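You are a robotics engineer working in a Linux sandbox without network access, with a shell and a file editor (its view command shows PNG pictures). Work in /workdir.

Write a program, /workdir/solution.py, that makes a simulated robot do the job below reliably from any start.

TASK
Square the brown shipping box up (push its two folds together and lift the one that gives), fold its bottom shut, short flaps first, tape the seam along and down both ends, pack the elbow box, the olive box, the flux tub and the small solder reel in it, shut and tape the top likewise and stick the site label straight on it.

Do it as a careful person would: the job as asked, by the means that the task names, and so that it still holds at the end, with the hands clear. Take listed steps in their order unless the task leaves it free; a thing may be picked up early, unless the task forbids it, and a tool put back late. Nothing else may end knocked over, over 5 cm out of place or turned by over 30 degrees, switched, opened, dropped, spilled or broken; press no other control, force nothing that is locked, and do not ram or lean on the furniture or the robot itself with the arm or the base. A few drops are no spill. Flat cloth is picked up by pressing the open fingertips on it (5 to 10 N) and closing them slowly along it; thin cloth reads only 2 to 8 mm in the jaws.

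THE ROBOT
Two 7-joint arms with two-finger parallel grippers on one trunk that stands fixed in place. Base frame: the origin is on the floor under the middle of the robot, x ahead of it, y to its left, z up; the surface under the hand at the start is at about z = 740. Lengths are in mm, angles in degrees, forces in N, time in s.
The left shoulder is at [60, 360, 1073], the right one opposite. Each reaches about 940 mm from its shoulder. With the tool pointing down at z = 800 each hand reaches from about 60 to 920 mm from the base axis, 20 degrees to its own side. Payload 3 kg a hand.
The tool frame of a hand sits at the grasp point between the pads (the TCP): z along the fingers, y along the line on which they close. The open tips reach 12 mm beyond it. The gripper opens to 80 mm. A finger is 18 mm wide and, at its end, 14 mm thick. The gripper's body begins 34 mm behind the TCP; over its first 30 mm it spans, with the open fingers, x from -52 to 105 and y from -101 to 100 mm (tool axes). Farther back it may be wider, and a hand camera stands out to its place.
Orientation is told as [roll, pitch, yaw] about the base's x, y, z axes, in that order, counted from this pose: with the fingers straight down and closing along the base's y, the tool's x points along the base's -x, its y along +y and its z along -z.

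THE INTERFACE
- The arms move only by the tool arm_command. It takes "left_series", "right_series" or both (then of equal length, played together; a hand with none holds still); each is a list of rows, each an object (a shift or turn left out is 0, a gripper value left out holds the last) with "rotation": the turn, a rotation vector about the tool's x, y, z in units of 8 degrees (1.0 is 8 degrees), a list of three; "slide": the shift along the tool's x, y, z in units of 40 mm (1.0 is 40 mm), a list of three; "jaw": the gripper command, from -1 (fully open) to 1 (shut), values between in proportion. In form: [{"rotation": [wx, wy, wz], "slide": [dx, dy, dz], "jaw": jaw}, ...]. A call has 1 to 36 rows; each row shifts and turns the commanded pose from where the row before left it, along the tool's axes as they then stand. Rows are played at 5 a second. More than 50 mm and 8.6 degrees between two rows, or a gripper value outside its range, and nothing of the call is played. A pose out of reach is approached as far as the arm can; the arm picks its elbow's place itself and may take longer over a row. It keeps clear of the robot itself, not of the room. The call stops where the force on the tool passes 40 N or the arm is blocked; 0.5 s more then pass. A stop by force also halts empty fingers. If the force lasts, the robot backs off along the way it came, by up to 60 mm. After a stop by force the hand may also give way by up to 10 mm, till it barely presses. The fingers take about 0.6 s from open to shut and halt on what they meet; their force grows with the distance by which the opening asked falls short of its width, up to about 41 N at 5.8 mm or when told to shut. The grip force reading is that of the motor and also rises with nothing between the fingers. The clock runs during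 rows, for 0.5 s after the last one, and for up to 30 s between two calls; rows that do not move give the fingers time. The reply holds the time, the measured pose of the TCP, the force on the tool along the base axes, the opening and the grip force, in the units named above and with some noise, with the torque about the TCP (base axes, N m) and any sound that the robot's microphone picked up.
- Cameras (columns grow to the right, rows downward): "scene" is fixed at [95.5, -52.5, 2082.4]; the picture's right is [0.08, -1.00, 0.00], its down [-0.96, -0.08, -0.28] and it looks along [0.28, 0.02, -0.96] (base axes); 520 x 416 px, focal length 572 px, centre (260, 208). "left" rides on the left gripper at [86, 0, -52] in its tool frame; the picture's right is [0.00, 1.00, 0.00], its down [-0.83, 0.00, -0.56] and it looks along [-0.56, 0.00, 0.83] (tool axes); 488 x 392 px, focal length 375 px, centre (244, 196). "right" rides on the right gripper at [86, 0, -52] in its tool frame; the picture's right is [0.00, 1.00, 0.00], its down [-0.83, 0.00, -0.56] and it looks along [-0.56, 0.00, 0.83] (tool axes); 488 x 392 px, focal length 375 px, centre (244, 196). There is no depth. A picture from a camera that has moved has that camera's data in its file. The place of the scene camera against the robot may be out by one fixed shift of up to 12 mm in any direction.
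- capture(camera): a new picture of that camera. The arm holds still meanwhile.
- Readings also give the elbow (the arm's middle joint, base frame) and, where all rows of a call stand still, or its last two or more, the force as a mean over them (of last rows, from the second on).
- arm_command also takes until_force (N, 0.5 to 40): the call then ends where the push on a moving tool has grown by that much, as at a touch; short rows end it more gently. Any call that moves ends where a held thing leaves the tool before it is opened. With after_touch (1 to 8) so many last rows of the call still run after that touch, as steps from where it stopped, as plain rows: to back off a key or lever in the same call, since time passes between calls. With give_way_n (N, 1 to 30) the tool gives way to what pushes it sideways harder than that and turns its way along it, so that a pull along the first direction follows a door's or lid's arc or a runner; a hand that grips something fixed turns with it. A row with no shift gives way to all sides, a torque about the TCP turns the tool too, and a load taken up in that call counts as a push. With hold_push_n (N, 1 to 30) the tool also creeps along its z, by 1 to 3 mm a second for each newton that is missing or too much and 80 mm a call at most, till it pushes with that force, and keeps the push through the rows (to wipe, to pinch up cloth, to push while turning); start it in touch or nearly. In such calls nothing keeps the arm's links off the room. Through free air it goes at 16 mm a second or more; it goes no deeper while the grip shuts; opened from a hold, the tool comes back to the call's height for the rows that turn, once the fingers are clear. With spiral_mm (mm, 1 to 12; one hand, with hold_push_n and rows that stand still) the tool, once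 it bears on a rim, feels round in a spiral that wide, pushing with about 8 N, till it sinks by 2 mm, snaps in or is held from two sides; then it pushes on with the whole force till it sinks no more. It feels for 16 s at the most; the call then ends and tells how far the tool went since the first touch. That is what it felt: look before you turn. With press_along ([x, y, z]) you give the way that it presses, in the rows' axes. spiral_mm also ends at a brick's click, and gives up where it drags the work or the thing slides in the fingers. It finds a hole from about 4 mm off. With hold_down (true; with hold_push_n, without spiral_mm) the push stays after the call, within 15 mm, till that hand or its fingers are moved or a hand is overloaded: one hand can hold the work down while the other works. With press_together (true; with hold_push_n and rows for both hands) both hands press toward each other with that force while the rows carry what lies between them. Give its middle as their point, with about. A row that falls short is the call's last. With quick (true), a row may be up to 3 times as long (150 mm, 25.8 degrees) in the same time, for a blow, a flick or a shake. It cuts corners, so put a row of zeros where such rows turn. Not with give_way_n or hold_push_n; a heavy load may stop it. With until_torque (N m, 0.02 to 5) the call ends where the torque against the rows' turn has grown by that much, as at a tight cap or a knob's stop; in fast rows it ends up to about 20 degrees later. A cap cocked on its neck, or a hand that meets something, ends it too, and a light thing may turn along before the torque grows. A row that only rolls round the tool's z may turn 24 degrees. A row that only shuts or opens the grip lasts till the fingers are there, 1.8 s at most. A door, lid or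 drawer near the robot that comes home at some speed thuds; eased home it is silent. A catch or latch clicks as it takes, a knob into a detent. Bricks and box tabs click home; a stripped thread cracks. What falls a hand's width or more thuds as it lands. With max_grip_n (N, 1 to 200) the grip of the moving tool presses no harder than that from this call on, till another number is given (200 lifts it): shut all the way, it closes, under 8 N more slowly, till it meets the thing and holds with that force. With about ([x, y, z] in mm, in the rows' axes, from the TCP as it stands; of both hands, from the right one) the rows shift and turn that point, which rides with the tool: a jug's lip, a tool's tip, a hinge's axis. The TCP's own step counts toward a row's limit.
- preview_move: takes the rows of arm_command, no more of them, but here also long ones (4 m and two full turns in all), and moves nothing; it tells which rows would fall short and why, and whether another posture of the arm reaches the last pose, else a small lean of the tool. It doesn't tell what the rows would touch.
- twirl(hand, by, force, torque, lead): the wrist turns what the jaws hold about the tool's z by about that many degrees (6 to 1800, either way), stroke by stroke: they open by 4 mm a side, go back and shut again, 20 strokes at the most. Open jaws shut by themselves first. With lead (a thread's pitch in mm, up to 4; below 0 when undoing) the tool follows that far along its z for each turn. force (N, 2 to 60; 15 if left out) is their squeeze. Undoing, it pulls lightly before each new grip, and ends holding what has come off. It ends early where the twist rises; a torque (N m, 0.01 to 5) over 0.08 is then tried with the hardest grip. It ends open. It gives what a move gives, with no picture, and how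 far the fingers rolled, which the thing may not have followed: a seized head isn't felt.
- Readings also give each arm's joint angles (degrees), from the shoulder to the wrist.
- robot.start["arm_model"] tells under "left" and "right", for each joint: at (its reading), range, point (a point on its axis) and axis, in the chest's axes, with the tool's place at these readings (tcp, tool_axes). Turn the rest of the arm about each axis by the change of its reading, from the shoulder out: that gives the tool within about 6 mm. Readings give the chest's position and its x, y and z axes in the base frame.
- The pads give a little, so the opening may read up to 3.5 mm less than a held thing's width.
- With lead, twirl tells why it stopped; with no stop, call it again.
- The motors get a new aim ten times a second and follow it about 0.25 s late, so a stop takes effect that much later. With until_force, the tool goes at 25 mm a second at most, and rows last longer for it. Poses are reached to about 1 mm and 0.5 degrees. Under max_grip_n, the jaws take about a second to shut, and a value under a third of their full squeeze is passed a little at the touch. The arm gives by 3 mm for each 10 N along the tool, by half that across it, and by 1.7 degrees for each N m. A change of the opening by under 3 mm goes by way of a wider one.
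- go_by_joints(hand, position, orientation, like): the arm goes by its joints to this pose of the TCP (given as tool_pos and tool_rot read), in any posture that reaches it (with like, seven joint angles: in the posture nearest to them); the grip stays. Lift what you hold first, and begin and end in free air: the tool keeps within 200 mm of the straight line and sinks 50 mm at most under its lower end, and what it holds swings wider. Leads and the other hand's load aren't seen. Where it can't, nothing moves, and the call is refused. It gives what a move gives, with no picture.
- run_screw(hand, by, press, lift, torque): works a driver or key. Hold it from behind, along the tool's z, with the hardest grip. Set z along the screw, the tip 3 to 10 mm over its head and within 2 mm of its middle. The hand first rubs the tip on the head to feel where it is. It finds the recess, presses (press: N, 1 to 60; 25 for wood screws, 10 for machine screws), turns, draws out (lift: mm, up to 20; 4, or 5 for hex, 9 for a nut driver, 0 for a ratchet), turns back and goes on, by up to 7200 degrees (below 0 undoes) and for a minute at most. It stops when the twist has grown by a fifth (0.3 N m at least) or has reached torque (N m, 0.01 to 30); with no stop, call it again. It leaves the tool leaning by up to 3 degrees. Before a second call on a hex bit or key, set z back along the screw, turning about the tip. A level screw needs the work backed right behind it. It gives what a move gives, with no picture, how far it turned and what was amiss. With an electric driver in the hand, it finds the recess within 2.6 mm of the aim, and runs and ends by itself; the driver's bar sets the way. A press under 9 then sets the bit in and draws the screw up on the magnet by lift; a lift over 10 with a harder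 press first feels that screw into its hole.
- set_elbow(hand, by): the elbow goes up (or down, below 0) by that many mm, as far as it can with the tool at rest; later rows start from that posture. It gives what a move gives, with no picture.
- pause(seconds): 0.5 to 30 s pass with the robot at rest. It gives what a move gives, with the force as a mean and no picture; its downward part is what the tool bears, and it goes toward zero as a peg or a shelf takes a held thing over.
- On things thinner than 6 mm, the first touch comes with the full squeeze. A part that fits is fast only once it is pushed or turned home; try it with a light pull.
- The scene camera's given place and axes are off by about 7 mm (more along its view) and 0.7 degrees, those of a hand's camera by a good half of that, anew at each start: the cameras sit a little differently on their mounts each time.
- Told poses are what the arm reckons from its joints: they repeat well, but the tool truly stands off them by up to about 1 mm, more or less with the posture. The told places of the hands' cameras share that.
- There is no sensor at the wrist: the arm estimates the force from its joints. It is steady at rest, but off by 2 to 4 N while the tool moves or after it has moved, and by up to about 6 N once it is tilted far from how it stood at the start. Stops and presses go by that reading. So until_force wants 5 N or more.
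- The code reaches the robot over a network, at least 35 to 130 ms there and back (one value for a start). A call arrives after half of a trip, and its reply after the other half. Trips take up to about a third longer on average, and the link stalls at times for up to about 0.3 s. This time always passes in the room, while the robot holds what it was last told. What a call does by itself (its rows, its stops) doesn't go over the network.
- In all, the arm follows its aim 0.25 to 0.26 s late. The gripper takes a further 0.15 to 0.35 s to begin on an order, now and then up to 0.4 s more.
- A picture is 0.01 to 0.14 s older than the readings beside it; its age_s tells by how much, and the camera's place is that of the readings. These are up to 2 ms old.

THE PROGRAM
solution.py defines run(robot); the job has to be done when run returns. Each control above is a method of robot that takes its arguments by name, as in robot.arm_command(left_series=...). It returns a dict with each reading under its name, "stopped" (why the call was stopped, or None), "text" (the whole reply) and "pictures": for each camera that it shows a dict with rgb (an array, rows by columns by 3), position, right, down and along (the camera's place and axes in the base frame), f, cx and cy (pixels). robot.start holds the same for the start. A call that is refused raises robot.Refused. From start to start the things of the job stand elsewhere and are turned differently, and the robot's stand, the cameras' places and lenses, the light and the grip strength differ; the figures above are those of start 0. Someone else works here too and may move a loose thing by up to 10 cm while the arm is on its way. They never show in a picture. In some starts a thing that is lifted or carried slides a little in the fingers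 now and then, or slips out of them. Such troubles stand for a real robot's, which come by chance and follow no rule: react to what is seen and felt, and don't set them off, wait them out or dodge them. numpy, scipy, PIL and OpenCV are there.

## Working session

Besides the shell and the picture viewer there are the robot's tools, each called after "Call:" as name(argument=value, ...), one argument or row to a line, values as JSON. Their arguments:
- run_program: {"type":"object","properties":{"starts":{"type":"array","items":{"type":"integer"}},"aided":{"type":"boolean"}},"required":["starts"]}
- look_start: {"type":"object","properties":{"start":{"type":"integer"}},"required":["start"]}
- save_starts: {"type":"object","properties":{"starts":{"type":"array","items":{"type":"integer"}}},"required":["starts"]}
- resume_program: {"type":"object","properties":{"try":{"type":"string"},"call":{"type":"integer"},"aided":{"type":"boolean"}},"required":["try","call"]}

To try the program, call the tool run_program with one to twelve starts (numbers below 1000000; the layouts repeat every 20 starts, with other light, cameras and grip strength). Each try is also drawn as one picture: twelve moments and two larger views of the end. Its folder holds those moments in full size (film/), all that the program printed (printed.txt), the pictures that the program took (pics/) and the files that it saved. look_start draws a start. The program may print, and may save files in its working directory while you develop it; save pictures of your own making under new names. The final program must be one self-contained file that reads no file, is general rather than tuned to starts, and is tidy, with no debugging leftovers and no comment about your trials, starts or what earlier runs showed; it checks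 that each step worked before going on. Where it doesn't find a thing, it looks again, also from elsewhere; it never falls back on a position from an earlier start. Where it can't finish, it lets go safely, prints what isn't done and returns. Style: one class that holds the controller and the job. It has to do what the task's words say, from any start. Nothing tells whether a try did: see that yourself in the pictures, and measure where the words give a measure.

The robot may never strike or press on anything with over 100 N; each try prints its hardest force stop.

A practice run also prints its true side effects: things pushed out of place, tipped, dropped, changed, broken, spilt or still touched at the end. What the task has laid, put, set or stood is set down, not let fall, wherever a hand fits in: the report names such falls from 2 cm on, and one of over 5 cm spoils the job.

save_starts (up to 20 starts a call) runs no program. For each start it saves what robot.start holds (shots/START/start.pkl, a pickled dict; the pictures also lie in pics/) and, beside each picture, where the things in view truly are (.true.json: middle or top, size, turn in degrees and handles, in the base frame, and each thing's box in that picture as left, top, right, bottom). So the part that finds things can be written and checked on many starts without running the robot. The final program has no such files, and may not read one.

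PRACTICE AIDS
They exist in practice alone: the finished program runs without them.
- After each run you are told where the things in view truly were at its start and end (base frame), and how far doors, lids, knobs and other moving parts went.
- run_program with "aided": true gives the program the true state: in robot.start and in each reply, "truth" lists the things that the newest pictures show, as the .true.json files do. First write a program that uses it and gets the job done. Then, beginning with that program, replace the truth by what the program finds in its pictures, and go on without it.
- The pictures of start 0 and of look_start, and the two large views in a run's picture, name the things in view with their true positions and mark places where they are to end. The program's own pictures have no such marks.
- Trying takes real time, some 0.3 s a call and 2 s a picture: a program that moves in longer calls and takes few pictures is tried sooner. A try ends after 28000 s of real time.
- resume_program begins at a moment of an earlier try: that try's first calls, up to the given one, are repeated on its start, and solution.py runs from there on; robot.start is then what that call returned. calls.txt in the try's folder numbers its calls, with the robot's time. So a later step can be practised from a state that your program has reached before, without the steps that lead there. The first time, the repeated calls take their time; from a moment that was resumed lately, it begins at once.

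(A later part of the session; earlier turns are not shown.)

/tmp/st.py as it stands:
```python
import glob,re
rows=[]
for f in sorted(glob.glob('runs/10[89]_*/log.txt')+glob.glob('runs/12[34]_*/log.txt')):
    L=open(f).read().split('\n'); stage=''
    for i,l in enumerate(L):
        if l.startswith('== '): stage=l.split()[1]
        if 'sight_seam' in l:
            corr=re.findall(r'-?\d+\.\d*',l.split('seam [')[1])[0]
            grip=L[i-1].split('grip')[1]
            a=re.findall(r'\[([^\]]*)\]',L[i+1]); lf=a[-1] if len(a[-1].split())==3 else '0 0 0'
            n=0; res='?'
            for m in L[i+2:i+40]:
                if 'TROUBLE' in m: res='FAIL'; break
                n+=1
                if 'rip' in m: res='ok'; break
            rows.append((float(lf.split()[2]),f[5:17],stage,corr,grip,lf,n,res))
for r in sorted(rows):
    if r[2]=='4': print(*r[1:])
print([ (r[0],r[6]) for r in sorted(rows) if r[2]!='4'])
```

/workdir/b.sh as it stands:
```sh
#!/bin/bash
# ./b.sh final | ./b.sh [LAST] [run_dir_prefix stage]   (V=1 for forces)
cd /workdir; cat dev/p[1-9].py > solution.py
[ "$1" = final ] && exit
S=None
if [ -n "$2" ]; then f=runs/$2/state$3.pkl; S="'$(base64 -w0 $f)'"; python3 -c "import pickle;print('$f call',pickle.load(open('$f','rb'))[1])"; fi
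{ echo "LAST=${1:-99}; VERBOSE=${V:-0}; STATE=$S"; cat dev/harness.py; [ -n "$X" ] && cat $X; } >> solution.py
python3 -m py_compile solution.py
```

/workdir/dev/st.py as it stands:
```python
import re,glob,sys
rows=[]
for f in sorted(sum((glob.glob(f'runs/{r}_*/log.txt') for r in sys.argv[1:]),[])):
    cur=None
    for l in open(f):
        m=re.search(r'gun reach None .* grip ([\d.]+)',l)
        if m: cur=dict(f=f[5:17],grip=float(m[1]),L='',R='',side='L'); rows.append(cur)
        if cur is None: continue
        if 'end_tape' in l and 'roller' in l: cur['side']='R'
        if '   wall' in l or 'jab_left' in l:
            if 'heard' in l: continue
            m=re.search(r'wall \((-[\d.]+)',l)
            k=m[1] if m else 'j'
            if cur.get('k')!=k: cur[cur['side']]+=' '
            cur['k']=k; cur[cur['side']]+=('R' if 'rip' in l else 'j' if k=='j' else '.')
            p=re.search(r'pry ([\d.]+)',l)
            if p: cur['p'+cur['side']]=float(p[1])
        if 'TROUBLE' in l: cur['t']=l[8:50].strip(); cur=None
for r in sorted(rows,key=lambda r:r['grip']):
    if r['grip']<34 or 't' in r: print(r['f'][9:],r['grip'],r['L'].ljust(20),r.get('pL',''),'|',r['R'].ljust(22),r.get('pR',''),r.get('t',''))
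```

```bash
cd /workdir; cp -r dev dev_ctx17a; ./b.sh; tail -3 solution.py
```

```text
    if str(a[0]).startswith(('TROUBLE', 'DONE', 'GAVE')): builtins.print(*a)
def run(robot):
    Dev(Counted(robot)).work()
```

Call:
run_program(
  starts=[199,200,201,202,203,204,205,206,207,208,209,210],
)

```text
start 199: the program ran to its end; ended at 981 s after 391 calls; force stops 0; side effects: none; picture: runs/143_start199/film.png
truly, at the start (base frame, mm): elbow box middle [485.0, 100.0, 764.0], turned -179.0 degrees; brown shipping box inside top [481.0, -181.0, 828.0], turned -114.0 degrees; olive box middle [386.0, 188.0, 760.0], turned -179.0 degrees; flux tub middle [385.0, 98.0, 764.0], turned -179.0 degrees; small solder reel middle [488.0, 190.0, 759.0], turned -179.0 degrees; site label middle [635.0, 61.0, 815.0], turned -110.0 degrees; order tray middle [439.0, 144.0, 746.0], turned -179.0 degrees; label feeder middle [659.0, 53.0, 777.0], turned -110.0 degrees; brown shipping box back top flap middle [539.0, -393.0, 752.0], turned to 0.0 degrees (shut 90.0, open 0.0); brown shipping box front top flap middle [608.0, -237.0, 742.0], turned to 0.0 degrees (shut 90.0, open 0.0); brown shipping box left top flap middle [618.0, -204.0, 749.0], turned to 0.0 degrees (shut 90.0, open 0.0); brown shipping box back wall middle [453.0, -355.0, 752.0], turned to 178.0 degrees (shut 90.0, open 0.0); brown shipping box left wall middle [536.0, -167.0, 749.0], turned to 2.0 degrees (shut 90.0, open 0.0); red tape gun middle [553.0, -529.0, 769.0], turned -10.0 degrees; brown shipping box back bottom flap middle [367.0, -317.0, 752.0], turned to 0.0 degrees (shut 90.0, open 0.0); brown shipping box front bottom flap middle [436.0, -161.0, 742.0],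 turned to 0.0 degrees (shut 90.0, open 0.0)
truly, at the end (base frame, mm): brown shipping box middle [579.0, -175.0, 792.0], turned -91.0 degrees; site label middle [452.0, -173.0, 845.0], turned 178.0 degrees; brown shipping box right top flap middle [492.0, -251.0, 839.0], turned to 90.0 degrees (shut 90.0, open 0.0); red tape gun middle [553.0, -529.0, 769.0], turned -10.0 degrees; brown shipping box right wall middle [490.0, -294.0, 792.0], turned to 91.3 degrees (shut 90.0, open 0.0); order tray middle [439.0, 144.0, 746.0], turned -179.0 degrees; brown shipping box back top flap middle [448.0, -169.0, 843.0], turned to 90.3 degrees (shut 90.0, open 0.0)
truly, parts that move: brown shipping box back top flap turns from 90 (shut) to 0 (open) degrees: 0 at the start, -42.2 to 90.3 on the way, 90.3 at the end; brown shipping box front top flap turns from 90 (shut) to 0 (open) degrees: 0 at the start, -43 to 90.3 on the way, 90.1 at the end; brown shipping box left top flap turns from 90 (shut) to 0 (open) degrees: 0 at the start, 0 to 149.4 on the way, 90.6 at the end; brown shipping box back wall turns from 90 (shut) to 0 (open) degrees: 178 at the start, 49.9 to 178 on the way, 88.7 at the end; brown shipping box left wall turns from 90 (shut) to 0 (open) degrees: 2 at the start, 2 to 130.1 on the way, 91.3 at the end; brown shipping box back bottom flap turns from 90 (shut) to 0 (open) degrees: 0 at the start, 0 to 90.3 on the way, 90 at the end; brown shipping box front bottom flap turns from 90 (shut) to 0 (open) degrees: 0 at the start, 0 to 90.3 on the way, 90 at the end; brown shipping box right top flap turns from 90 (shut) to 0 (open) degrees: -0 at the start, -0 to 145.8 on the way, 90 at the end
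DONE

start 200: the program ran to its end; ended at 1075 s after 420 calls; force stops 0; side effects: none; picture: runs/143_start200/film.png
truly, at the start (base frame, mm): elbow box middle [354.0, 298.0, 764.0], turned 6.0 degrees; brown shipping box inside top [384.0, -153.0, 828.0], turned -73.0 degrees; olive box middle [461.0, 220.0, 760.0], turned 6.0 degrees; flux tub middle [454.0, 310.0, 764.0], turned 6.0 degrees; small solder reel middle [359.0, 208.0, 759.0], turned 6.0 degrees; site label middle [590.0, 60.0, 815.0], turned -108.0 degrees; order tray middle [404.0, 259.0, 746.0], turned 6.0 degrees; brown shipping box front top flap middle [517.0, -112.0, 742.0], turned to 0.0 degrees (shut 90.0, open 0.0); brown shipping box left top flap middle [503.0, -80.0, 749.0], turned to 0.0 degrees (shut 90.0, open 0.0); brown shipping box back top flap middle [566.0, -275.0, 752.0], turned to 0.0 degrees (shut 90.0, open 0.0); brown shipping box left wall middle [417.0, -106.0, 749.0], turned to 2.0 degrees (shut 90.0, open 0.0); brown shipping box back wall middle [477.0, -302.0, 752.0], turned to 178.0 degrees (shut 90.0, open 0.0); label feeder middle [615.0, 52.0, 777.0], turned -108.0 degrees; brown shipping box left bottom flap middle [331.0, -133.0, 749.0], turned to 0.0 degrees (shut 90.0, open 0.0); brown shipping box front bottom flap middle [337.0, -168.0, 742.0], turned to 0.0 degrees (shut 90.0, open 0.0); brown shipping box back bottom flap middle [387.0, -330.0, 752.0], turned to 0.0 degrees (shut 90.0, open 0.0)
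truly, at the end (base frame, mm): brown shipping box middle [576.0, -184.0, 792.0], turned -90.0 degrees; site label middle [448.0, -180.0, 845.0], turned 180.0 degrees; brown shipping box right top flap middle [490.0, -261.0, 839.0], turned to 90.0 degrees (shut 90.0, open 0.0); red tape gun middle [528.0, -547.0, 769.0], turned -8.0 degrees; brown shipping box right wall middle [489.0, -304.0, 792.0], turned to 91.1 degrees (shut 90.0, open 0.0); order tray middle [404.0, 259.0, 746.0], turned 6.0 degrees; brown shipping box back top flap middle [446.0, -180.0, 843.0], turned to 90.2 degrees (shut 90.0, open 0.0); brown shipping box front top flap middle [533.0, -184.0, 843.0], turned to 90.1 degrees (shut 90.0, open 0.0)
truly, parts that move: brown shipping box front top flap turns from 90 (shut) to 0 (open) degrees: 0 at the start, -43.1 to 90.3 on the way, 90.1 at the end; brown shipping box left top flap turns from 90 (shut) to 0 (open) degrees: 0 at the start, 0 to 149.8 on the way, 90.8 at the end; brown shipping box back top flap turns from 90 (shut) to 0 (open) degrees: 0 at the start, -42.6 to 90.3 on the way, 90.2 at the end; brown shipping box left wall turns from 90 (shut) to 0 (open) degrees: 2 at the start, 2 to 130.9 on the way, 91.1 at the end; brown shipping box back wall turns from 90 (shut) to 0 (open) degrees: 178 at the start, 49.1 to 178 on the way, 88.9 at the end; brown shipping box left bottom flap turns from 90 (shut) to 0 (open) degrees: 0 at the start, 0 to 150.5 on the way, 89.7 at the end; brown shipping box front bottom flap turns from 90 (shut) to 0 (open) degrees: 0 at the start, 0 to 90.4 on the way, 90 at the end; brown shipping box back bottom flap turns from 90 (shut) to 0 (open) degrees: 0 at the start, 0 to 90.3 on the way, 90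 at the end
TROUBLE [295] the tape does not stick tape_top:1402 tape:1390 run_tape:1311 start_tape:1260
DONE

start 201: the program ran to its end; ended at 974 s after 391 calls; force stops 0; side effects: none; picture: runs/143_start201/film.png
truly, at the start (base frame, mm): elbow box middle [623.0, 253.0, 764.0], turned -83.0 degrees; brown shipping box inside top [527.0, -209.0, 828.0], turned -87.0 degrees; olive box middle [545.0, 146.0, 760.0], turned -83.0 degrees; flux tub middle [635.0, 154.0, 764.0], turned -83.0 degrees; small solder reel middle [533.0, 248.0, 759.0], turned -83.0 degrees; site label middle [762.0, 26.0, 815.0], turned -84.0 degrees; brown shipping box back wall middle [581.0, -376.0, 752.0], turned to 178.0 degrees (shut 90.0, open 0.0); brown shipping box back top flap middle [675.0, -370.0, 752.0], turned to 0.0 degrees (shut 90.0, open 0.0); order tray middle [583.0, 203.0, 746.0], turned -83.0 degrees; brown shipping box front top flap middle [665.0, -201.0, 742.0], turned to 0.0 degrees (shut 90.0, open 0.0); brown shipping box back bottom flap middle [487.0, -381.0, 752.0], turned to 0.0 degrees (shut 90.0, open 0.0); brown shipping box left wall middle [569.0, -171.0, 749.0], turned to 2.0 degrees (shut 90.0, open 0.0); brown shipping box left top flap middle [659.0, -166.0, 749.0], turned to 0.0 degrees (shut 90.0, open 0.0); brown shipping box right bottom flap middle [493.0, -416.0, 745.0], turned to -0.0 degrees (shut 90.0, open 0.0); brown shipping box front bottom flap middle [477.0, -212.0, 742.0], turned to 0.0 degrees (shut 90.0, open 0.0); brown shipping box left bottom flap middle [479.0, -176.0, 749.0], turned to 0.0 degrees (shut 90.0, open 0.0)
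truly, at the end (base frame, mm): brown shipping box middle [602.0, -161.0, 792.0], turned -90.0 degrees; site label middle [472.0, -161.0, 845.0], turned 180.0 degrees; brown shipping box right top flap middle [516.0, -236.0, 839.0], turned to 90.0 degrees (shut 90.0, open 0.0); brown shipping box right wall middle [514.0, -280.0, 792.0], turned to 91.4 degrees (shut 90.0, open 0.0); red tape gun middle [599.0, -619.0, 769.0], turned 24.0 degrees; order tray middle [583.0, 203.0, 746.0], turned -83.0 degrees
truly, parts that move: brown shipping box back wall turns from 90 (shut) to 0 (open) degrees: 178 at the start, 48.7 to 178 on the way, 88.6 at the end; brown shipping box back top flap turns from 90 (shut) to 0 (open) degrees: 0 at the start, -42.3 to 90.3 on the way, 90.2 at the end; brown shipping box front top flap turns from 90 (shut) to 0 (open) degrees: 0 at the start, -44.3 to 90.3 on the way, 90.1 at the end; brown shipping box back bottom flap turns from 90 (shut) to 0 (open) degrees: 0 at the start, 0 to 90.3 on the way, 90 at the end; brown shipping box left wall turns from 90 (shut) to 0 (open) degrees: 2 at the start, 2 to 131.3 on the way, 91.4 at the end; brown shipping box left top flap turns from 90 (shut) to 0 (open) degrees: 0 at the start, 0 to 149.8 on the way, 90.8 at the end; brown shipping box right bottom flap turns from 90 (shut) to 0 (open) degrees: -0 at the start, -0 to 149.7 on the way, 89.7 at the end; brown shipping box front bottom flap turns from 90 (shut) to 0 (open) degrees: 0 at the start, 0 to 90.3 on the way, 90 at the end
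DONE

start 202: the program ran to its end; ended at 965 s after 379 calls; force stops 0; side effects: none; picture: runs/143_start202/film.png
truly, at the start (base frame, mm): elbow box middle [415.0, 194.0, 764.0], turned 76.0 degrees; brown shipping box inside top [458.0, -37.0, 828.0], turned -98.0 degrees; olive box middle [525.0, 266.0, 760.0], turned 76.0 degrees; flux tub middle [439.0, 291.0, 764.0], turned 76.0 degrees; small solder reel middle [501.0, 167.0, 759.0], turned 76.0 degrees; site label middle [675.0, 143.0, 815.0], turned -80.0 degrees; brown shipping box left wall middle [507.0, -8.0, 749.0], turned to 2.0 degrees (shut 90.0, open 0.0); brown shipping box left bottom flap middle [418.0, 4.0, 749.0], turned to 0.0 degrees (shut 90.0, open 0.0); brown shipping box front bottom flap middle [410.0, -30.0, 742.0], turned to 0.0 degrees (shut 90.0, open 0.0); brown shipping box left top flap middle [596.0, -21.0, 749.0], turned to 0.0 degrees (shut 90.0, open 0.0); brown shipping box front top flap middle [595.0, -56.0, 742.0], turned to 0.0 degrees (shut 90.0, open 0.0); brown shipping box back wall middle [479.0, -211.0, 752.0], turned to 178.0 degrees (shut 90.0, open 0.0); brown shipping box back bottom flap middle [386.0, -198.0, 752.0], turned to 0.0 degrees (shut 90.0, open 0.0); brown shipping box back top flap middle [572.0, -224.0, 752.0], turned to 0.0 degrees (shut 90.0, open 0.0); label feeder middle [700.0, 148.0, 777.0], turned -80.0 degrees; order tray middle [469.0, 227.0, 746.0], turned 76.0 degrees
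truly, at the end (base frame, mm): brown shipping box middle [573.0, -158.0, 792.0], turned -90.0 degrees; site label middle [445.0, -159.0, 845.0], turned -180.0 degrees; red tape gun middle [522.0, -494.0, 769.0], turned 0.0 degrees; brown shipping box right top flap middle [486.0, -237.0, 839.0], turned to 90.0 degrees (shut 90.0, open 0.0); order tray middle [469.0, 227.0, 746.0], turned 76.0 degrees; brown shipping box right wall middle [486.0, -280.0, 792.0], turned to 89.8 degrees (shut 90.0, open 0.0)
truly, parts that move: brown shipping box left wall turns from 90 (shut) to 0 (open) degrees: 2 at the start, 2 to 130.4 on the way, 89.8 at the end; brown shipping box left bottom flap turns from 90 (shut) to 0 (open) degrees: 0 at the start, 0 to 149.5 on the way, 89.7 at the end; brown shipping box front bottom flap turns from 90 (shut) to 0 (open) degrees: 0 at the start, 0 to 90.4 on the way, 90 at the end; brown shipping box left top flap turns from 90 (shut) to 0 (open) degrees: 0 at the start, 0 to 151.9 on the way, 92.1 at the end; brown shipping box front top flap turns from 90 (shut) to 0 (open) degrees: 0 at the start, -44.3 to 90.3 on the way, 90.1 at the end; brown shipping box back wall turns from 90 (shut) to 0 (open) degrees: 178 at the start, 49.6 to 178 on the way, 90.2 at the end; brown shipping box back bottom flap turns from 90 (shut) to 0 (open) degrees: 0 at the start, 0 to 90.3 on the way, 90 at the end; brown shipping box back top flap turns from 90 (shut) to 0 (open) degrees: 0 at the start, -42.4 to 90.4 on the way, 90.2 at the end
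DONE

start 203: the program ran to its end; ended at 1012 s after 414 calls; force stops 0; side effects: none; picture: runs/143_start203/film.png
truly, at the start (base frame, mm): elbow box middle [404.0, 86.0, 764.0], turned 96.0 degrees; brown shipping box inside top [401.0, -185.0, 828.0], turned -74.0 degrees; olive box middle [484.0, 192.0, 760.0], turned 96.0 degrees; flux tub middle [394.0, 186.0, 764.0], turned 96.0 degrees; small solder reel middle [494.0, 91.0, 759.0], turned 96.0 degrees; site label middle [663.0, 139.0, 815.0], turned -66.0 degrees; brown shipping box back top flap middle [580.0, -311.0, 752.0], turned to 0.0 degrees (shut 90.0, open 0.0); brown shipping box back wall middle [490.0, -337.0, 752.0], turned to 178.0 degrees (shut 90.0, open 0.0); brown shipping box front top flap middle [535.0, -148.0, 742.0], turned to 0.0 degrees (shut 90.0, open 0.0); brown shipping box left top flap middle [521.0, -115.0, 749.0], turned to 0.0 degrees (shut 90.0, open 0.0); label feeder middle [686.0, 149.0, 777.0], turned -66.0 degrees; brown shipping box left wall middle [435.0, -139.0, 749.0], turned to 2.0 degrees (shut 90.0, open 0.0); brown shipping box back bottom flap middle [399.0, -362.0, 752.0], turned to 0.0 degrees (shut 90.0, open 0.0); order tray middle [444.0, 136.0, 746.0], turned 96.0 degrees; brown shipping box front bottom flap middle [354.0, -198.0, 742.0], turned to 0.0 degrees (shut 90.0, open 0.0); brown shipping box left bottom flap middle [348.0, -163.0, 749.0], turned to 0.0 degrees (shut 90.0, open 0.0)
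truly, at the end (base frame, mm): brown shipping box middle [581.0, -157.0, 792.0], turned -86.0 degrees; site label middle [451.0, -172.0, 845.0], turned -177.0 degrees; red tape gun middle [531.0, -577.0, 769.0], turned -18.0 degrees; brown shipping box right top flap middle [500.0, -239.0, 838.0], turned to 91.8 degrees (shut 90.0, open 0.0); brown shipping box right wall middle [501.0, -282.0, 792.0], turned to 91.2 degrees (shut 90.0, open 0.0); order tray middle [444.0, 136.0, 746.0], turned 96.0 degrees
truly, parts that move: brown shipping box back top flap turns from 90 (shut) to 0 (open) degrees: 0 at the start, -42.8 to 90.3 on the way, 90.2 at the end; brown shipping box back wall turns from 90 (shut) to 0 (open) degrees: 178 at the start, 48.8 to 178 on the way, 88.8 at the end; brown shipping box front top flap turns from 90 (shut) to 0 (open) degrees: 0 at the start, -43.8 to 90.3 on the way, 90.2 at the end; brown shipping box left top flap turns from 90 (shut) to 0 (open) degrees: 0 at the start, 0 to 144.4 on the way, 90 at the end; brown shipping box left wall turns from 90 (shut) to 0 (open) degrees: 2 at the start, 2 to 131.2 on the way, 91.2 at the end; brown shipping box back bottom flap turns from 90 (shut) to 0 (open) degrees: 0 at the start, 0 to 90.3 on the way, 90 at the end; brown shipping box front bottom flap turns from 90 (shut) to 0 (open) degrees: 0 at the start, 0 to 90.4 on the way, 90 at the end; brown shipping box left bottom flap turns from 90 (shut) to 0 (open) degrees: 0 at the start, 0 to 149.1 on the way, 89.7 at the end
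DONE

start 204: the program ran to its end; ended at 986 s after 395 calls; force stops 0; side effects: none; picture: runs/143_start204/film.png
truly, at the start (base frame, mm): brown shipping box middle [687.0, -159.0, 742.0], turned -66.0 degrees; elbow box middle [593.0, 217.0, 764.0], turned -87.0 degrees; brown shipping box inside top [647.0, -177.0, 828.0], turned -66.0 degrees; olive box middle [508.0, 115.0, 760.0], turned -87.0 degrees; flux tub middle [598.0, 117.0, 764.0], turned -87.0 degrees; small solder reel middle [503.0, 217.0, 759.0], turned -87.0 degrees; site label middle [760.0, 101.0, 815.0], turned -109.0 degrees; brown shipping box front bottom flap middle [602.0, -197.0, 742.0], turned to 0.0 degrees (shut 90.0, open 0.0); brown shipping box left bottom flap middle [591.0, -163.0, 749.0], turned to 0.0 degrees (shut 90.0, open 0.0); brown shipping box back bottom flap middle [671.0, -352.0, 752.0], turned to 0.0 degrees (shut 90.0, open 0.0); order tray middle [550.0, 170.0, 746.0], turned -87.0 degrees; brown shipping box left wall middle [673.0, -127.0, 749.0], turned to 2.0 degrees (shut 90.0, open 0.0); label feeder middle [785.0, 93.0, 777.0], turned -109.0 degrees; brown shipping box back wall middle [757.0, -314.0, 752.0], turned to 178.0 degrees (shut 90.0, open 0.0); brown shipping box left top flap middle [755.0, -90.0, 749.0], turned to 0.0 degrees (shut 90.0, open 0.0); brown shipping box front top flap middle [773.0, -120.0, 742.0], turned to 0.0 degrees (shut 90.0, open 0.0)
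truly, at the end (base frame, mm): brown shipping box middle [608.0, -159.0, 792.0], turned -90.0 degrees; site label middle [483.0, -156.0, 845.0], turned 180.0 degrees; brown shipping box right top flap middle [522.0, -235.0, 839.0], turned to 90.0 degrees (shut 90.0, open 0.0); brown shipping box right wall middle [520.0, -278.0, 792.0], turned to 91.9 degrees (shut 90.0, open 0.0); red tape gun middle [609.0, -609.0, 769.0], turned 25.0 degrees; order tray middle [550.0, 170.0, 746.0], turned -87.0 degrees
truly, parts that move: brown shipping box front bottom flap turns from 90 (shut) to 0 (open) degrees: 0 at the start, 0 to 90.3 on the way, 90 at the end; brown shipping box left bottom flap turns from 90 (shut) to 0 (open) degrees: 0 at the start, 0 to 146.2 on the way, 89.7 at the end; brown shipping box back bottom flap turns from 90 (shut) to 0 (open) degrees: 0 at the start, 0 to 90.3 on the way, 90 at the end; brown shipping box left wall turns from 90 (shut) to 0 (open) degrees: 2 at the start, 2 to 130.4 on the way, 91.9 at the end; brown shipping box back wall turns from 90 (shut) to 0 (open) degrees: 178 at the start, 49.6 to 178 on the way, 88.1 at the end; brown shipping box left top flap turns from 90 (shut) to 0 (open) degrees: 0 at the start, 0 to 146.7 on the way, 90 at the end; brown shipping box front top flap turns from 90 (shut) to 0 (open) degrees: 0 at the start, -43.1 to 90.3 on the way, 90.1 at the end; brown shipping box right bottom flap turns from 90 (shut) to 0 (open) degrees: -0 at the start, -0 to 150.6 on the way, 89.7 at the end
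DONE

start 205: the program ran to its end; ended at 980 s after 379 calls; force stops 1, the hardest at 40 N; side effects: none; picture: runs/143_start205/film.png
truly, at the start (base frame, mm): elbow box middle [335.0, 120.0, 764.0], turned 68.0 degrees; brown shipping box inside top [389.0, -219.0, 828.0], turned -83.0 degrees; olive box middle [455.0, 177.0, 760.0], turned 68.0 degrees; flux tub middle [373.0, 213.0, 764.0], turned 68.0 degrees; small solder reel middle [417.0, 82.0, 759.0], turned 68.0 degrees; site label middle [597.0, 27.0, 815.0], turned -69.0 degrees; brown shipping box back top flap middle [546.0, -372.0, 752.0], turned to 0.0 degrees (shut 90.0, open 0.0); brown shipping box back wall middle [453.0, -383.0, 752.0], turned to 178.0 degrees (shut 90.0, open 0.0); brown shipping box front top flap middle [526.0, -203.0, 742.0], turned to 0.0 degrees (shut 90.0, open 0.0); brown shipping box left top flap middle [518.0, -168.0, 749.0], turned to 0.0 degrees (shut 90.0, open 0.0); brown shipping box left wall middle [429.0, -179.0, 749.0], turned to 2.0 degrees (shut 90.0, open 0.0); brown shipping box back bottom flap middle [360.0, -394.0, 752.0], turned to 0.0 degrees (shut 90.0, open 0.0); order tray middle [394.0, 145.0, 746.0], turned 68.0 degrees; label feeder middle [621.0, 36.0, 777.0], turned -69.0 degrees; brown shipping box front bottom flap middle [340.0, -225.0, 742.0], turned to 0.0 degrees (shut 90.0, open 0.0); brown shipping box left bottom flap middle [339.0, -190.0, 749.0], turned to 0.0 degrees (shut 90.0, open 0.0)
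truly, at the end (base frame, mm): brown shipping box middle [580.0, -204.0, 792.0], turned -90.0 degrees; site label middle [450.0, -200.0, 845.0], turned 179.0 degrees; brown shipping box right top flap middle [493.0, -282.0, 839.0], turned to 90.0 degrees (shut 90.0, open 0.0); brown shipping box right wall middle [492.0, -325.0, 792.0], turned to 90.3 degrees (shut 90.0, open 0.0); red tape gun middle [450.0, -640.0, 769.0], turned 5.0 degrees; brown shipping box back top flap middle [449.0, -202.0, 843.0], turned to 90.2 degrees (shut 90.0, open 0.0); brown shipping box front top flap middle [537.0, -204.0, 843.0], turned to 90.1 degrees (shut 90.0, open 0.0); order tray middle [394.0, 145.0, 746.0], turned 68.0 degrees
truly, parts that move: brown shipping box back top flap turns from 90 (shut) to 0 (open) degrees: 0 at the start, -42.6 to 90.3 on the way, 90.2 at the end; brown shipping box back wall turns from 90 (shut) to 0 (open) degrees: 178 at the start, 50.1 to 178 on the way, 89.7 at the end; brown shipping box front top flap turns from 90 (shut) to 0 (open) degrees: 0 at the start, -43.8 to 90.3 on the way, 90.1 at the end; brown shipping box left top flap turns from 90 (shut) to 0 (open) degrees: 0 at the start, 0 to 148.4 on the way, 89.9 at the end; brown shipping box left wall turns from 90 (shut) to 0 (open) degrees: 2 at the start, 2 to 129.9 on the way, 90.3 at the end; brown shipping box back bottom flap turns from 90 (shut) to 0 (open) degrees: 0 at the start, 0 to 90.3 on the way, 90 at the end; brown shipping box front bottom flap turns from 90 (shut) to 0 (open) degrees: 0 at the start, 0 to 90.4 on the way, 90 at the end; brown shipping box left bottom flap turns from 90 (shut) to 0 (open) degrees: 0 at the start, 0 to 149.6 on the way, 89.7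 at the end
DONE

start 206: the program ran to its end; ended at 998 s after 387 calls; force stops 0; side effects: none; picture: runs/143_start206/film.png
truly, at the start (base frame, mm): brown shipping box middle [499.0, -146.0, 742.0], turned -87.0 degrees; elbow box middle [452.0, 174.0, 764.0], turned -82.0 degrees; brown shipping box inside top [455.0, -149.0, 828.0], turned -87.0 degrees; olive box middle [375.0, 67.0, 760.0], turned -82.0 degrees; flux tub middle [465.0, 75.0, 764.0], turned -82.0 degrees; small solder reel middle [362.0, 168.0, 759.0], turned -82.0 degrees; site label middle [598.0, 82.0, 815.0], turned -104.0 degrees; brown shipping box back top flap middle [603.0, -310.0, 752.0], turned to 0.0 degrees (shut 90.0, open 0.0); brown shipping box back wall middle [509.0, -316.0, 752.0], turned to 178.0 degrees (shut 90.0, open 0.0); brown shipping box front top flap middle [593.0, -140.0, 742.0], turned to 0.0 degrees (shut 90.0, open 0.0); shipping box leaflet middle [849.0, -226.0, 873.0], turned -100.0 degrees; brown shipping box left top flap middle [587.0, -106.0, 749.0], turned to 0.0 degrees (shut 90.0, open 0.0); brown shipping box back bottom flap middle [415.0, -321.0, 752.0], turned to 0.0 degrees (shut 90.0, open 0.0); brown shipping box left wall middle [497.0, -111.0, 749.0], turned to 2.0 degrees (shut 90.0, open 0.0); brown shipping box front bottom flap middle [405.0, -151.0, 742.0], turned to 0.0 degrees (shut 90.0, open 0.0); label feeder middle [623.0, 76.0, 777.0], turned -104.0 degrees
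truly, at the end (base frame, mm): brown shipping box middle [584.0, -156.0, 792.0], turned -86.0 degrees; site label middle [455.0, -164.0, 845.0], turned -177.0 degrees; red tape gun middle [494.0, -529.0, 769.0], turned 11.0 degrees; brown shipping box right top flap middle [504.0, -240.0, 839.0], turned to 90.0 degrees (shut 90.0, open 0.0); brown shipping box right wall middle [507.0, -283.0, 792.0], turned to 90.4 degrees (shut 90.0, open 0.0); order tray middle [413.0, 124.0, 746.0], turned -82.0 degrees
truly, parts that move: brown shipping box back top flap turns from 90 (shut) to 0 (open) degrees: 0 at the start, -42.1 to 90.4 on the way, 90.2 at the end; brown shipping box back wall turns from 90 (shut) to 0 (open) degrees: 178 at the start, 49.4 to 178 on the way, 89.6 at the end; brown shipping box front top flap turns from 90 (shut) to 0 (open) degrees: 0 at the start, -43.2 to 90.3 on the way, 90.2 at the end; brown shipping box left top flap turns from 90 (shut) to 0 (open) degrees: 0 at the start, 0 to 151.1 on the way, 91.7 at the end; brown shipping box back bottom flap turns from 90 (shut) to 0 (open) degrees: 0 at the start, 0 to 90.3 on the way, 90 at the end; brown shipping box left wall turns from 90 (shut) to 0 (open) degrees: 2 at the start, 2 to 130.6 on the way, 90.4 at the end; brown shipping box front bottom flap turns from 90 (shut) to 0 (open) degrees: 0 at the start, 0 to 90.4 on the way, 90 at the end; brown shipping box right bottom flap turns from 90 (shut) to 0 (open) degrees: -0 at the start, -0 to 149.9 on the way, 89.7 at the end
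DONE

start 207: the program ran to its end; ended at 1030 s after 410 calls; force stops 0; side effects: none; picture: runs/143_start207/film.png
truly, at the start (base frame, mm): elbow box middle [401.0, 276.0, 764.0], turned -23.0 degrees; brown shipping box inside top [419.0, -178.0, 828.0], turned -64.0 degrees; olive box middle [456.0, 155.0, 760.0], turned -23.0 degrees; flux tub middle [493.0, 237.0, 764.0], turned -23.0 degrees; small solder reel middle [362.0, 194.0, 759.0], turned -23.0 degrees; site label middle [638.0, 89.0, 815.0], turned -62.0 degrees; brown shipping box back wall middle [534.0, -311.0, 752.0], turned to 178.0 degrees (shut 90.0, open 0.0); brown shipping box back top flap middle [618.0, -270.0, 752.0], turned to 0.0 degrees (shut 90.0, open 0.0); brown shipping box back bottom flap middle [449.0, -352.0, 752.0], turned to 0.0 degrees (shut 90.0, open 0.0); order tray middle [425.0, 217.0, 746.0], turned -23.0 degrees; brown shipping box front top flap middle [544.0, -117.0, 742.0], turned to 0.0 degrees (shut 90.0, open 0.0); shipping box leaflet middle [831.0, -236.0, 873.0], turned -83.0 degrees; brown shipping box left wall middle [444.0, -127.0, 749.0], turned to 2.0 degrees (shut 90.0, open 0.0); brown shipping box left top flap middle [525.0, -87.0, 749.0], turned to 0.0 degrees (shut 90.0, open 0.0); brown shipping box front bottom flap middle [375.0, -199.0, 742.0], turned to 0.0 degrees (shut 90.0, open 0.0); label feeder middle [661.0, 101.0, 777.0], turned -62.0 degrees
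truly, at the end (base frame, mm): brown shipping box middle [577.0, -169.0, 792.0], turned -89.0 degrees; site label middle [445.0, -162.0, 845.0], turned -180.0 degrees; red tape gun middle [501.0, -582.0, 769.0], turned 7.0 degrees; brown shipping box right top flap middle [493.0, -247.0, 839.0], turned to 90.0 degrees (shut 90.0, open 0.0); order tray middle [425.0, 217.0, 746.0], turned -23.0 degrees; brown shipping box right wall middle [492.0, -291.0, 792.0], turned to 91.3 degrees (shut 90.0, open 0.0)
truly, parts that move: brown shipping box back wall turns from 90 (shut) to 0 (open) degrees: 178 at the start, 49 to 178 on the way, 88.7 at the end; brown shipping box back top flap turns from 90 (shut) to 0 (open) degrees: 0 at the start, -43 to 90.3 on the way, 90.3 at the end; brown shipping box back bottom flap turns from 90 (shut) to 0 (open) degrees: 0 at the start, 0 to 90.3 on the way, 90 at the end; brown shipping box front top flap turns from 90 (shut) to 0 (open) degrees: 0 at the start, -44.1 to 90.3 on the way, 90.2 at the end; brown shipping box left wall turns from 90 (shut) to 0 (open) degrees: 2 at the start, 2 to 131 on the way, 91.3 at the end; brown shipping box left top flap turns from 90 (shut) to 0 (open) degrees: 0 at the start, 0 to 150.3 on the way, 90.9 at the end; brown shipping box front bottom flap turns from 90 (shut) to 0 (open) degrees: 0 at the start, 0 to 90.3 on the way, 90 at the end; brown shipping box right bottom flap turns from 90 (shut) to 0 (open) degrees: -0 at the start, -0 to 148.9 on the way, 89.7 at the end
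TROUBLE [296] the left hand found no way: it found no way there; nothing moved tape_top:1402 tape:1390 run_tape:1303 swing:1711 swing:370
DONE

start 208: the program ran to its end; ended at 1094 s after 439 calls; force stops 0; side effects: none; picture: runs/143_start208/film.png
truly, at the start (base frame, mm): elbow box middle [491.0, 230.0, 764.0], turned -85.0 degrees; brown shipping box inside top [433.0, -124.0, 828.0], turned -80.0 degrees; olive box middle [411.0, 125.0, 760.0], turned -85.0 degrees; flux tub middle [501.0, 131.0, 764.0], turned -85.0 degrees; small solder reel middle [401.0, 227.0, 759.0], turned -85.0 degrees; site label middle [628.0, 160.0, 815.0], turned -104.0 degrees; label feeder middle [653.0, 154.0, 777.0], turned -104.0 degrees; shipping box leaflet middle [853.0, -142.0, 873.0], turned -90.0 degrees; brown shipping box back top flap middle [600.0, -267.0, 752.0], turned to 0.0 degrees (shut 90.0, open 0.0); brown shipping box front top flap middle [570.0, -99.0, 742.0], turned to 0.0 degrees (shut 90.0, open 0.0); brown shipping box left top flap middle [560.0, -66.0, 749.0], turned to 0.0 degrees (shut 90.0, open 0.0); brown shipping box back wall middle [507.0, -283.0, 752.0], turned to 178.0 degrees (shut 90.0, open 0.0); order tray middle [451.0, 181.0, 746.0], turned -85.0 degrees; brown shipping box right wall middle [513.0, -318.0, 745.0], turned to 2.0 degrees (shut 90.0, open 0.0); brown shipping box left wall middle [471.0, -81.0, 749.0], turned to 2.0 degrees (shut 90.0, open 0.0); brown shipping box back bottom flap middle [415.0, -300.0, 752.0], turned to 0.0 degrees (shut 90.0, open 0.0)
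truly, at the end (base frame, mm): brown shipping box middle [574.0, -157.0, 792.0], turned -89.0 degrees; site label middle [447.0, -159.0, 845.0], turned -180.0 degrees; red tape gun middle [474.0, -485.0, 769.0], turned -25.0 degrees; brown shipping box right top flap middle [488.0, -236.0, 839.0], turned to 90.0 degrees (shut 90.0, open 0.0); brown shipping box right wall middle [488.0, -279.0, 792.0], turned to 90.2 degrees (shut 90.0, open 0.0); order tray middle [451.0, 181.0, 746.0], turned -85.0 degrees
truly, parts that move: brown shipping box back top flap turns from 90 (shut) to 0 (open) degrees: 0 at the start, -42.2 to 90.3 on the way, 90.2 at the end; brown shipping box front top flap turns from 90 (shut) to 0 (open) degrees: 0 at the start, -43.5 to 90.3 on the way, 90.1 at the end; brown shipping box left top flap turns from 90 (shut) to 0 (open) degrees: 0 at the start, 0 to 146.7 on the way, 90 at the end; brown shipping box back wall turns from 90 (shut) to 0 (open) degrees: 178 at the start, 49.3 to 178 on the way, 89.8 at the end; brown shipping box right wall turns from 90 (shut) to 0 (open) degrees: 2 at the start, 2 to 130.7 on the way, 90.2 at the end; brown shipping box left wall turns from 90 (shut) to 0 (open) degrees: 2 at the start, 2 to 130.8 on the way, 90.2 at the end; brown shipping box back bottom flap turns from 90 (shut) to 0 (open) degrees: 0 at the start, 0 to 90.3 on the way, 90 at the end; brown shipping box right bottom flap turns from 90 (shut) to 0 (open) degrees: -0 at the start, -0 to 149.1 on the way, 89.7 at the end
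TROUBLE [99] what was held slipped out of the fingers tape_bottom:1397 tape:1390 run_tape:1301
DONE

start 209: the program ran to its end; ended at 976 s after 388 calls; force stops 0; side effects: none; picture: runs/143_start209/film.png
truly, at the start (base frame, mm): elbow box middle [450.0, 225.0, 764.0], turned -90.0 degrees; brown shipping box inside top [400.0, -85.0, 828.0], turned -90.0 degrees; olive box middle [360.0, 128.0, 760.0], turned -90.0 degrees; flux tub middle [450.0, 125.0, 764.0], turned -90.0 degrees; small solder reel middle [360.0, 230.0, 759.0], turned -90.0 degrees; site label middle [589.0, 140.0, 815.0], turned -90.0 degrees; shipping box leaflet middle [815.0, -170.0, 873.0], turned -90.0 degrees; brown shipping box back top flap middle [539.0, -255.0, 752.0], turned to 0.0 degrees (shut 90.0, open 0.0); brown shipping box front top flap middle [539.0, -85.0, 742.0], turned to 0.0 degrees (shut 90.0, open 0.0); label feeder middle [615.0, 140.0, 777.0], turned -90.0 degrees; brown shipping box left top flap middle [535.0, -50.0, 749.0], turned to 0.0 degrees (shut 90.0, open 0.0); brown shipping box back wall middle [445.0, -255.0, 752.0], turned to 178.0 degrees (shut 90.0, open 0.0); brown shipping box left wall middle [445.0, -50.0, 749.0], turned to 2.0 degrees (shut 90.0, open 0.0); order tray middle [405.0, 180.0, 746.0], turned -90.0 degrees; brown shipping box back bottom flap middle [351.0, -255.0, 752.0], turned to 0.0 degrees (shut 90.0, open 0.0); brown shipping box front bottom flap middle [351.0, -85.0, 742.0], turned to 0.0 degrees (shut 90.0, open 0.0)
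truly, at the end (base frame, mm): brown shipping box middle [575.0, -161.0, 792.0], turned -90.0 degrees; site label middle [444.0, -158.0, 845.0], turned -180.0 degrees; red tape gun middle [465.0, -487.0, 769.0], turned 0.0 degrees; brown shipping box right top flap middle [489.0, -237.0, 839.0], turned to 89.9 degrees (shut 90.0, open 0.0); brown shipping box right wall middle [488.0, -281.0, 792.0], turned to 91.4 degrees (shut 90.0, open 0.0); order tray middle [405.0, 180.0, 746.0], turned -90.0 degrees; label feeder middle [615.0, 140.0, 777.0], turned -90.0 degrees
truly, parts that move: brown shipping box back top flap turns from 90 (shut) to 0 (open) degrees: 0 at the start, -42.1 to 90.3 on the way, 90.2 at the end; brown shipping box front top flap turns from 90 (shut) to 0 (open) degrees: 0 at the start, -42.8 to 90.3 on the way, 90.1 at the end; brown shipping box left top flap turns from 90 (shut) to 0 (open) degrees: 0 at the start, 0 to 148.1 on the way, 89.9 at the end; brown shipping box back wall turns from 90 (shut) to 0 (open) degrees: 178 at the start, 49.4 to 178 on the way, 88.6 at the end; brown shipping box left wall turns from 90 (shut) to 0 (open) degrees: 2 at the start, 2 to 130.6 on the way, 91.4 at the end; brown shipping box back bottom flap turns from 90 (shut) to 0 (open) degrees: 0 at the start, 0 to 90.3 on the way, 90 at the end; brown shipping box front bottom flap turns from 90 (shut) to 0 (open) degrees: 0 at the start, 0 to 90.3 on the way, 90 at the end; brown shipping box right wall turns from 90 (shut) to 0 (open) degrees: 2 at the start, 2 to 130.6 on the way, 91.4 at the end
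DONE

start 210: the program ran to its end; ended at 496 s after 259 calls; force stops 0; side effects: order gun on the floor; picture: runs/143_start210/film.png
truly, at the start (base frame, mm): elbow box middle [432.0, 214.0, 764.0], turned 78.0 degrees; brown shipping box inside top [414.0, -96.0, 828.0], turned -72.0 degrees; olive box middle [539.0, 290.0, 760.0], turned 78.0 degrees; flux tub middle [452.0, 312.0, 764.0], turned 78.0 degrees; small solder reel middle [519.0, 190.0, 759.0], turned 78.0 degrees; site label middle [669.0, 223.0, 815.0], turned -74.0 degrees; brown shipping box back wall middle [508.0, -244.0, 752.0], turned to 178.0 degrees (shut 90.0, open 0.0); brown shipping box left wall middle [445.0, -49.0, 749.0], turned to 2.0 degrees (shut 90.0, open 0.0); brown shipping box front top flap middle [546.0, -54.0, 742.0], turned to 0.0 degrees (shut 90.0, open 0.0); brown shipping box back top flap middle [598.0, -215.0, 752.0], turned to 0.0 degrees (shut 90.0, open 0.0); brown shipping box left top flap middle [531.0, -21.0, 749.0], turned to 0.0 degrees (shut 90.0, open 0.0); brown shipping box front bottom flap middle [367.0, -111.0, 742.0], turned to 0.0 degrees (shut 90.0, open 0.0); brown shipping box back bottom flap middle [419.0, -273.0, 752.0], turned to 0.0 degrees (shut 90.0, open 0.0); brown shipping box left bottom flap middle [360.0, -77.0, 749.0], turned to 0.0 degrees (shut 90.0, open 0.0); order tray middle [485.0, 249.0, 746.0], turned 78.0 degrees; label feeder middle [694.0, 230.0, 777.0], turned -74.0 degrees
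truly, at the end (base frame, mm): brown shipping box middle [405.0, -161.0, 876.0], turned -94.0 degrees; elbow box middle [432.0, 214.0, 764.0], turned 78.0 degrees; brown shipping box inside top [492.0, -167.0, 921.0], turned -94.0 degrees; olive box middle [539.0, 290.0, 760.0], turned 78.0 degrees; flux tub middle [452.0, 312.0, 764.0], turned 78.0 degrees; small solder reel middle [519.0, 190.0, 759.0], turned 78.0 degrees; site label middle [669.0, 223.0, 815.0], turned -74.0 degrees; brown shipping box right bottom flap middle [486.0, -243.0, 923.0], turned to 90.0 degrees (shut 90.0, open 0.0); brown shipping box right wall middle [485.0, -287.0, 876.0], turned to 91.2 degrees (shut 90.0, open 0.0); brown shipping box front bottom flap middle [448.0, -164.0, 927.0], turned to 90.3 degrees (shut 90.0, open 0.0); brown shipping box back bottom flap middle [536.0, -166.0, 927.0], turned to 90.1 degrees (shut 90.0, open 0.0); order tray middle [485.0, 249.0, 746.0], turned 78.0 degrees; brown shipping box right top flap middle [484.0, -286.0, 787.0], turned to -0.0 degrees (shut 90.0, open 0.0); brown shipping box left wall middle [500.0, -43.0, 876.0], turned to 91.2 degrees (shut 90.0, open 0.0); brown shipping box back wall middle [579.0, -168.0, 876.0], turned to 88.8 degrees (shut 90.0, open 0.0); brown shipping box left bottom flap middle [498.0, -86.0, 923.0], turned to 90.0 degrees (shut 90.0, open 0.0)
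truly, parts that move: brown shipping box back wall turns from 90 (shut) to 0 (open) degrees: 178 at the start, 48 to 178 on the way, 88.8 at the end; brown shipping box left wall turns from 90 (shut) to 0 (open) degrees: 2 at the start, 2 to 132 on the way, 91.2 at the end; brown shipping box front top flap turns from 90 (shut) to 0 (open) degrees: 0 at the start, 0 to 2.6 on the way, 1.2 at the end; brown shipping box back top flap turns from 90 (shut) to 0 (open) degrees: 0 at the start, -0.7 to 1.4 on the way, 1.3 at the end; brown shipping box left top flap turns from 90 (shut) to 0 (open) degrees: 0 at the start, 0 to 0 on the way, 0 at the end; brown shipping box front bottom flap turns from 90 (shut) to 0 (open) degrees: 0 at the start, 0 to 90.3 on the way, 90.3 at the end; brown shipping box back bottom flap turns from 90 (shut) to 0 (open) degrees: 0 at the start, 0 to 90.3 on the way, 90.1 at the end; brown shipping box left bottom flap turns from 90 (shut) to 0 (open) degrees: 0 at the start, 0 to 148.3 on the way, 90 at the end
TROUBLE [126] what was held slipped out of the fingers tape_bottom:1397 tape:1390 run_tape:1320 end_tape:1289
TROUBLE [146] stopped in row 4 (right hand): the arm was blocked (forearm on something outside); the commanded pose is now t tape_bottom:1397 tape:1383 recover_gun:1064 drag_gun:1047 carry_gun:992
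TROUBLE [173] the tape gun was not found tape_bottom:1397 tape:1383 recover_gun:1054 find_gun:617 find:1716 find:596
TROUBLE [200] the tape gun was not found tape_bottom:1397 tape:1383 recover_gun:1054 find_gun:617 find:1716 find:596
TROUBLE [227] the tape gun was not found tape_bottom:1397 tape:1383 recover_gun:1054 find_gun:617 find:1716 find:596
TROUBLE [254] the tape gun was not found tape_bottom:1397 tape:1383 recover_gun:1054 find_gun:617 find:1716 find:596
GAVE UP tape its bottom
```

```bash
cd /workdir; grep -n -A70 '== 4' runs/143_start210/log.txt | cut -c1-220 | sed -n '1,62p'; ls runs/143_start210/pics | tail -130 | head -30 | tr '\n' ' '; python3 dev/st.py 143
```

```text
23:== 4 tape its bottom (call 83)
24-[85] found box [ 493.6 -160.6   -3. ] 0
25-[87] found tape gun [ 563.7 -494.3  341.2] 0
26-[88 swing:1711] swing right [-43. -10.  26. 119.   4.  85.  -3.] [  64.  -44.  -72.  135.  -45.   69. -144.]
27-[90 still_there:1728] still match 0.69 gain 0.10 [ 5.2 -1.5  0.2]
28-[96 take_gun:1111] STOP stopped in row 10 (right hand): touch [ 450.4  299.5 1150.9] [ 627.5 -534.7 1020. ]
29-[98 sight_gun:1721] gun reach 267.4 [-22.5  32.5 264.7] grip 40.2
30-[101 swing:1711] swing left [-50. -47. 108. 107.  -4.  60. -83.] [ 94.  22. -26. 105. -39.  70. -60.]
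31-[103 run_tape:1306] roller [-161.1   40. ] [-161.4   40.6    1. ] 22.0 [-0.9  0.2 -3.7] [ 1.2  0.1 -2. ] 
32-[107 sight_gun:1721] gun reach None [-22.4  32.5 265.1] grip 40.1
33-[107 sight_seam:1723] seam [-5.   0.3  0. ] true None [ 488.6 -160.3   -3. ]
34-[108 start_tape:1252] roller [-146.1  -45.     3. ] [-145.8  -45.7    1.4] 22.0 [-0.2 -0.5 -3.7] [ 1.6  5.2 15.2] 
35-[109 start_tape:1257] roller [-128.1  -45.     3. ] [-134.8  -46.     1.1] 22.0 [-0.2  2.9 -4.4] [ 1.5  4.4 14.2] 
36-[110 bear_on_wall:1742]    wall (-45.0, 6) [-139.7  -44.5] pry 0.0 [ 0.2  4.7 -3. ] rip
37-[111 bear_on_wall:1742]    wall (-28, 5) [-139.   -29.4] pry 0.8 [-0.2  4.7 -4.3] rip
38-[112 bear_on_wall:1742]    wall (-6, 4) [-136.1   -5.7] pry 0.8 [-1.1  5.  -3.2] rip
39-[113 start_tape:1268] roller [-132.1   30. ] [-130.1   30.     0.3] 22.0 [-0.1  0.1 -3.9] [ 1.6  3.8 13.9] 
40-[114 start_tape:1270] roller [-106.1   24. ] [-104.5   24.     0.4] 22.0 [ 0.1 -1.6 -4.1] [ 1.9  4.3 13.5] 
41-[115 start_tape:1272] roller [-106.1   21. ] [-104.5   20.7   -0.1] 22.0 [-1.3 -0.3 -4.3] [ 2.   4.2 13.7] 
42-[116 start_tape:1272] roller [-106.1   18. ] [-104.6   17.4    1. ] 22.0 [-0.3  0.3 -4.4] [ 1.7  4.1 13.6] 
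43-[117 start_tape:1272] roller [-106.1   15. ] [-104.9   15.1    0.5] 22.0 [-1.3  0.5 -2.7] [ 1.7  4.  13.7] 
44-[118 start_tape:1272] roller [-106.1   12. ] [-104.9   14.9    0.5] 22.0 [-0.8  1.3  3.5] [ 2.   4.4 13.8] rip
45-[119 start_tape:1272] roller [-106.1    9. ] [-105.3   14.4    0.7] 22.0 [-0.1  0.2 10.1] [ 1.6  3.7 13.3] 
46-[121 tape_seam:1281] roller [ 60.   7. -15.] [55.5 12.9  1.9] 22.0 [1.1 0.4 5.4] [ 0.1 -0.7 -3.8] rip, rip, rip, rip
47-[122 tape_seam:1283] roller [114.8   6.  -18. ] [109.   12.9   2. ] 22.0 [0.8 1.6 4.9] [-0.4 -0.8 -3.5] rip, rip
48-[125 end_tape:1288] roller [142.1  11.  -18. ] [142.3  11.3  -0.3] 22.0 [ 0.4  0.5 -3. ] [-0.8 -1.6  8.8] 
49-[126 end_tape:1289] heard: snap, thud
50-[126 end_tape:1289] STOP stopped in row 11 (right hand): the held thing left the tool; the commanded pose is now the measured one [494.1 -77.  943.6] [ 474.3 -435.9 1171.5]
51-TROUBLE [126] what was held slipped out of the fingers tape_bottom:1397 tape:1390 run_tape:1320 end_tape:1289
52-[134 swing:1711] swing left [ 37. -33. -23. 136. -13.  75.  20.] [  4. -30.   4. 137.   2.  73.   7.]
53-[136 swing:1711] swing right [ 20. -32. -33. 133. -17.  75.  -4.] [ -8. -27. -10. 134.  -5.  72. -16.]
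54-[138] found box [ 493.  -160.1   -2.9] 1
55-[142] found tape gun [ 568.  -414.9  226.9] 1
56-[144 carry_gun:989] the right forearm leant on something, up to 31 N
57-[145 grip:281] the right forearm leant on something, up to 32 N
58-[146 carry_gun:992] the right forearm leant on something, up to 46 N
59-[146 carry_gun:992] STOP stopped in row 4 (right hand): the arm was blocked (forearm on something outside); the commanded pose is now t [ 449.4  300.4 1149.8] [ 649.  -364.9  775. ]
60-TROUBLE [146] stopped in row 4 (right hand): the arm was blocked (forearm on something outside); the commanded pose is now t tape_bottom:1397 tape:1383 recover_gun:1064 drag_gun:1047 carry_gun:992
61-[149 swing:1711] swing left [  4. -30.   4. 137.   2.  73.   7.] [  4. -30.   4. 137.   2.  73.   7.]
62-[151 swing:1711] swing right [-12. -26.  -6. 133.  -3.  73. -17.] [-11. -26.  -8. 133.  -4.  73. -17.]
63-[152 travel:353] heard: thud, thud, thud, thud
64-[153] found box [ 495.4 -163.7   -3.4] 1
65-TROUBLE [173] the tape gun was not found tape_bottom:1397 tape:1383 recover_gun:1054 find_gun:617 find:1716 find:596
66-[176 swing:1711] swing left [  4. -30.   4. 136.   2.  73.   7.] [  4. -30.   4. 136.   2.  73.   7.]
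67-[178 swing:1711] swing right [ -8. -26. -10. 133.  -4.  73. -16.] [ -8. -26. -10. 133.  -4.  73. -16.]
68-[180] found box [ 495.3 -164.3   -3.4] 1
69-TROUBLE [200] the tape gun was not found tape_bottom:1397 tape:1383 recover_gun:1054 find_gun:617 find:1716 find:596
70-[203 swing:1711] swing left [  4. -30.   4. 136.   2.  73.   7.] [  4. -30.   4. 136.   2.  73.   7.]
71-[205 swing:1711] swing right [ -9. -26.  -9. 133.  -4.  73. -16.] [ -9. -26.  -9. 133.  -4.  73. -16.]
72-[207] found box [ 495.3 -163.3   -2.9] 1
73-TROUBLE [227] the tape gun was not found tape_bottom:1397 tape:1383 recover_gun:1054 find_gun:617 find:1716 find:596
74-[230 swing:1711] swing left [  4. -30.   4. 137.   2.  73.   7.] [  4. -30.   4. 136.   2.  73.   7.]
75-[232 swing:1711] swing right [ -9. -26.  -9. 134.  -4.  73. -16.] [ -9. -26.  -9. 134.  -4.  73. -16.]
76-[234] found box [ 494.8 -164.6   -3.4] 1
77-TROUBLE [254] the tape gun was not found tape_bottom:1397 tape:1383 recover_gun:1054 find_gun:617 find:1716 find:596
78-[257 swing:1711] swing left [  4. -30.   4. 136.   2.  73.   7.] [  4. -30.   4. 136.   2.  73.   7.]
79-[259 swing:1711] swing right [ -9. -26.  -9. 133.  -4.  73. -16.] [ -9. -26.  -9. 133.  -4.  73. -16.]
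80-GAVE UP tape its bottom
019_left.json 019_left.png 021_left.json 021_left.png 024_left.json 024_left.png 028_right.json 028_right.png 030_right.json 030_right.png 041_right.json 041_right.png 043_right.json 043_right.png 046_right.json 046_right.png 065_right.json 065_right.png 068_right.json 068_right.png 085_right.json 085_right.png 087_right.json 087_right.png 106_right.json 106_right.png 109_right.json 109_right.png 111_right.json 111_right.png 200 22.0  RR                   |  R R R                 9.7 
200 22.2  jjj                  |                         [295] the tape does not stick tape_top:140
200 22.2  jRR                  |  R . ........R         17.8 
201 22.3  RjR                  |  R R R                 7.8 
201 22.9  RjR                  |  . R R                 9.4 
206 23.5  jRR                  |  R . R                 10.6 
206 23.9  RR                   |  . R R                 10.0 
204 26.9  ......R R R         8.9 |  R R R                 5.8 
204 27.0  .....R R R          8.9 |  R R R                 5.8 
203 33.7  .R R R              2.8 |  . ...R R              0.6 
207 37.0  .R R R              2.8 |  . ..R R               1.7 [296] the left hand found no way: it found
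210 40.1  R R R               0.8 |                         [126] what was held slipped out of the fin
```

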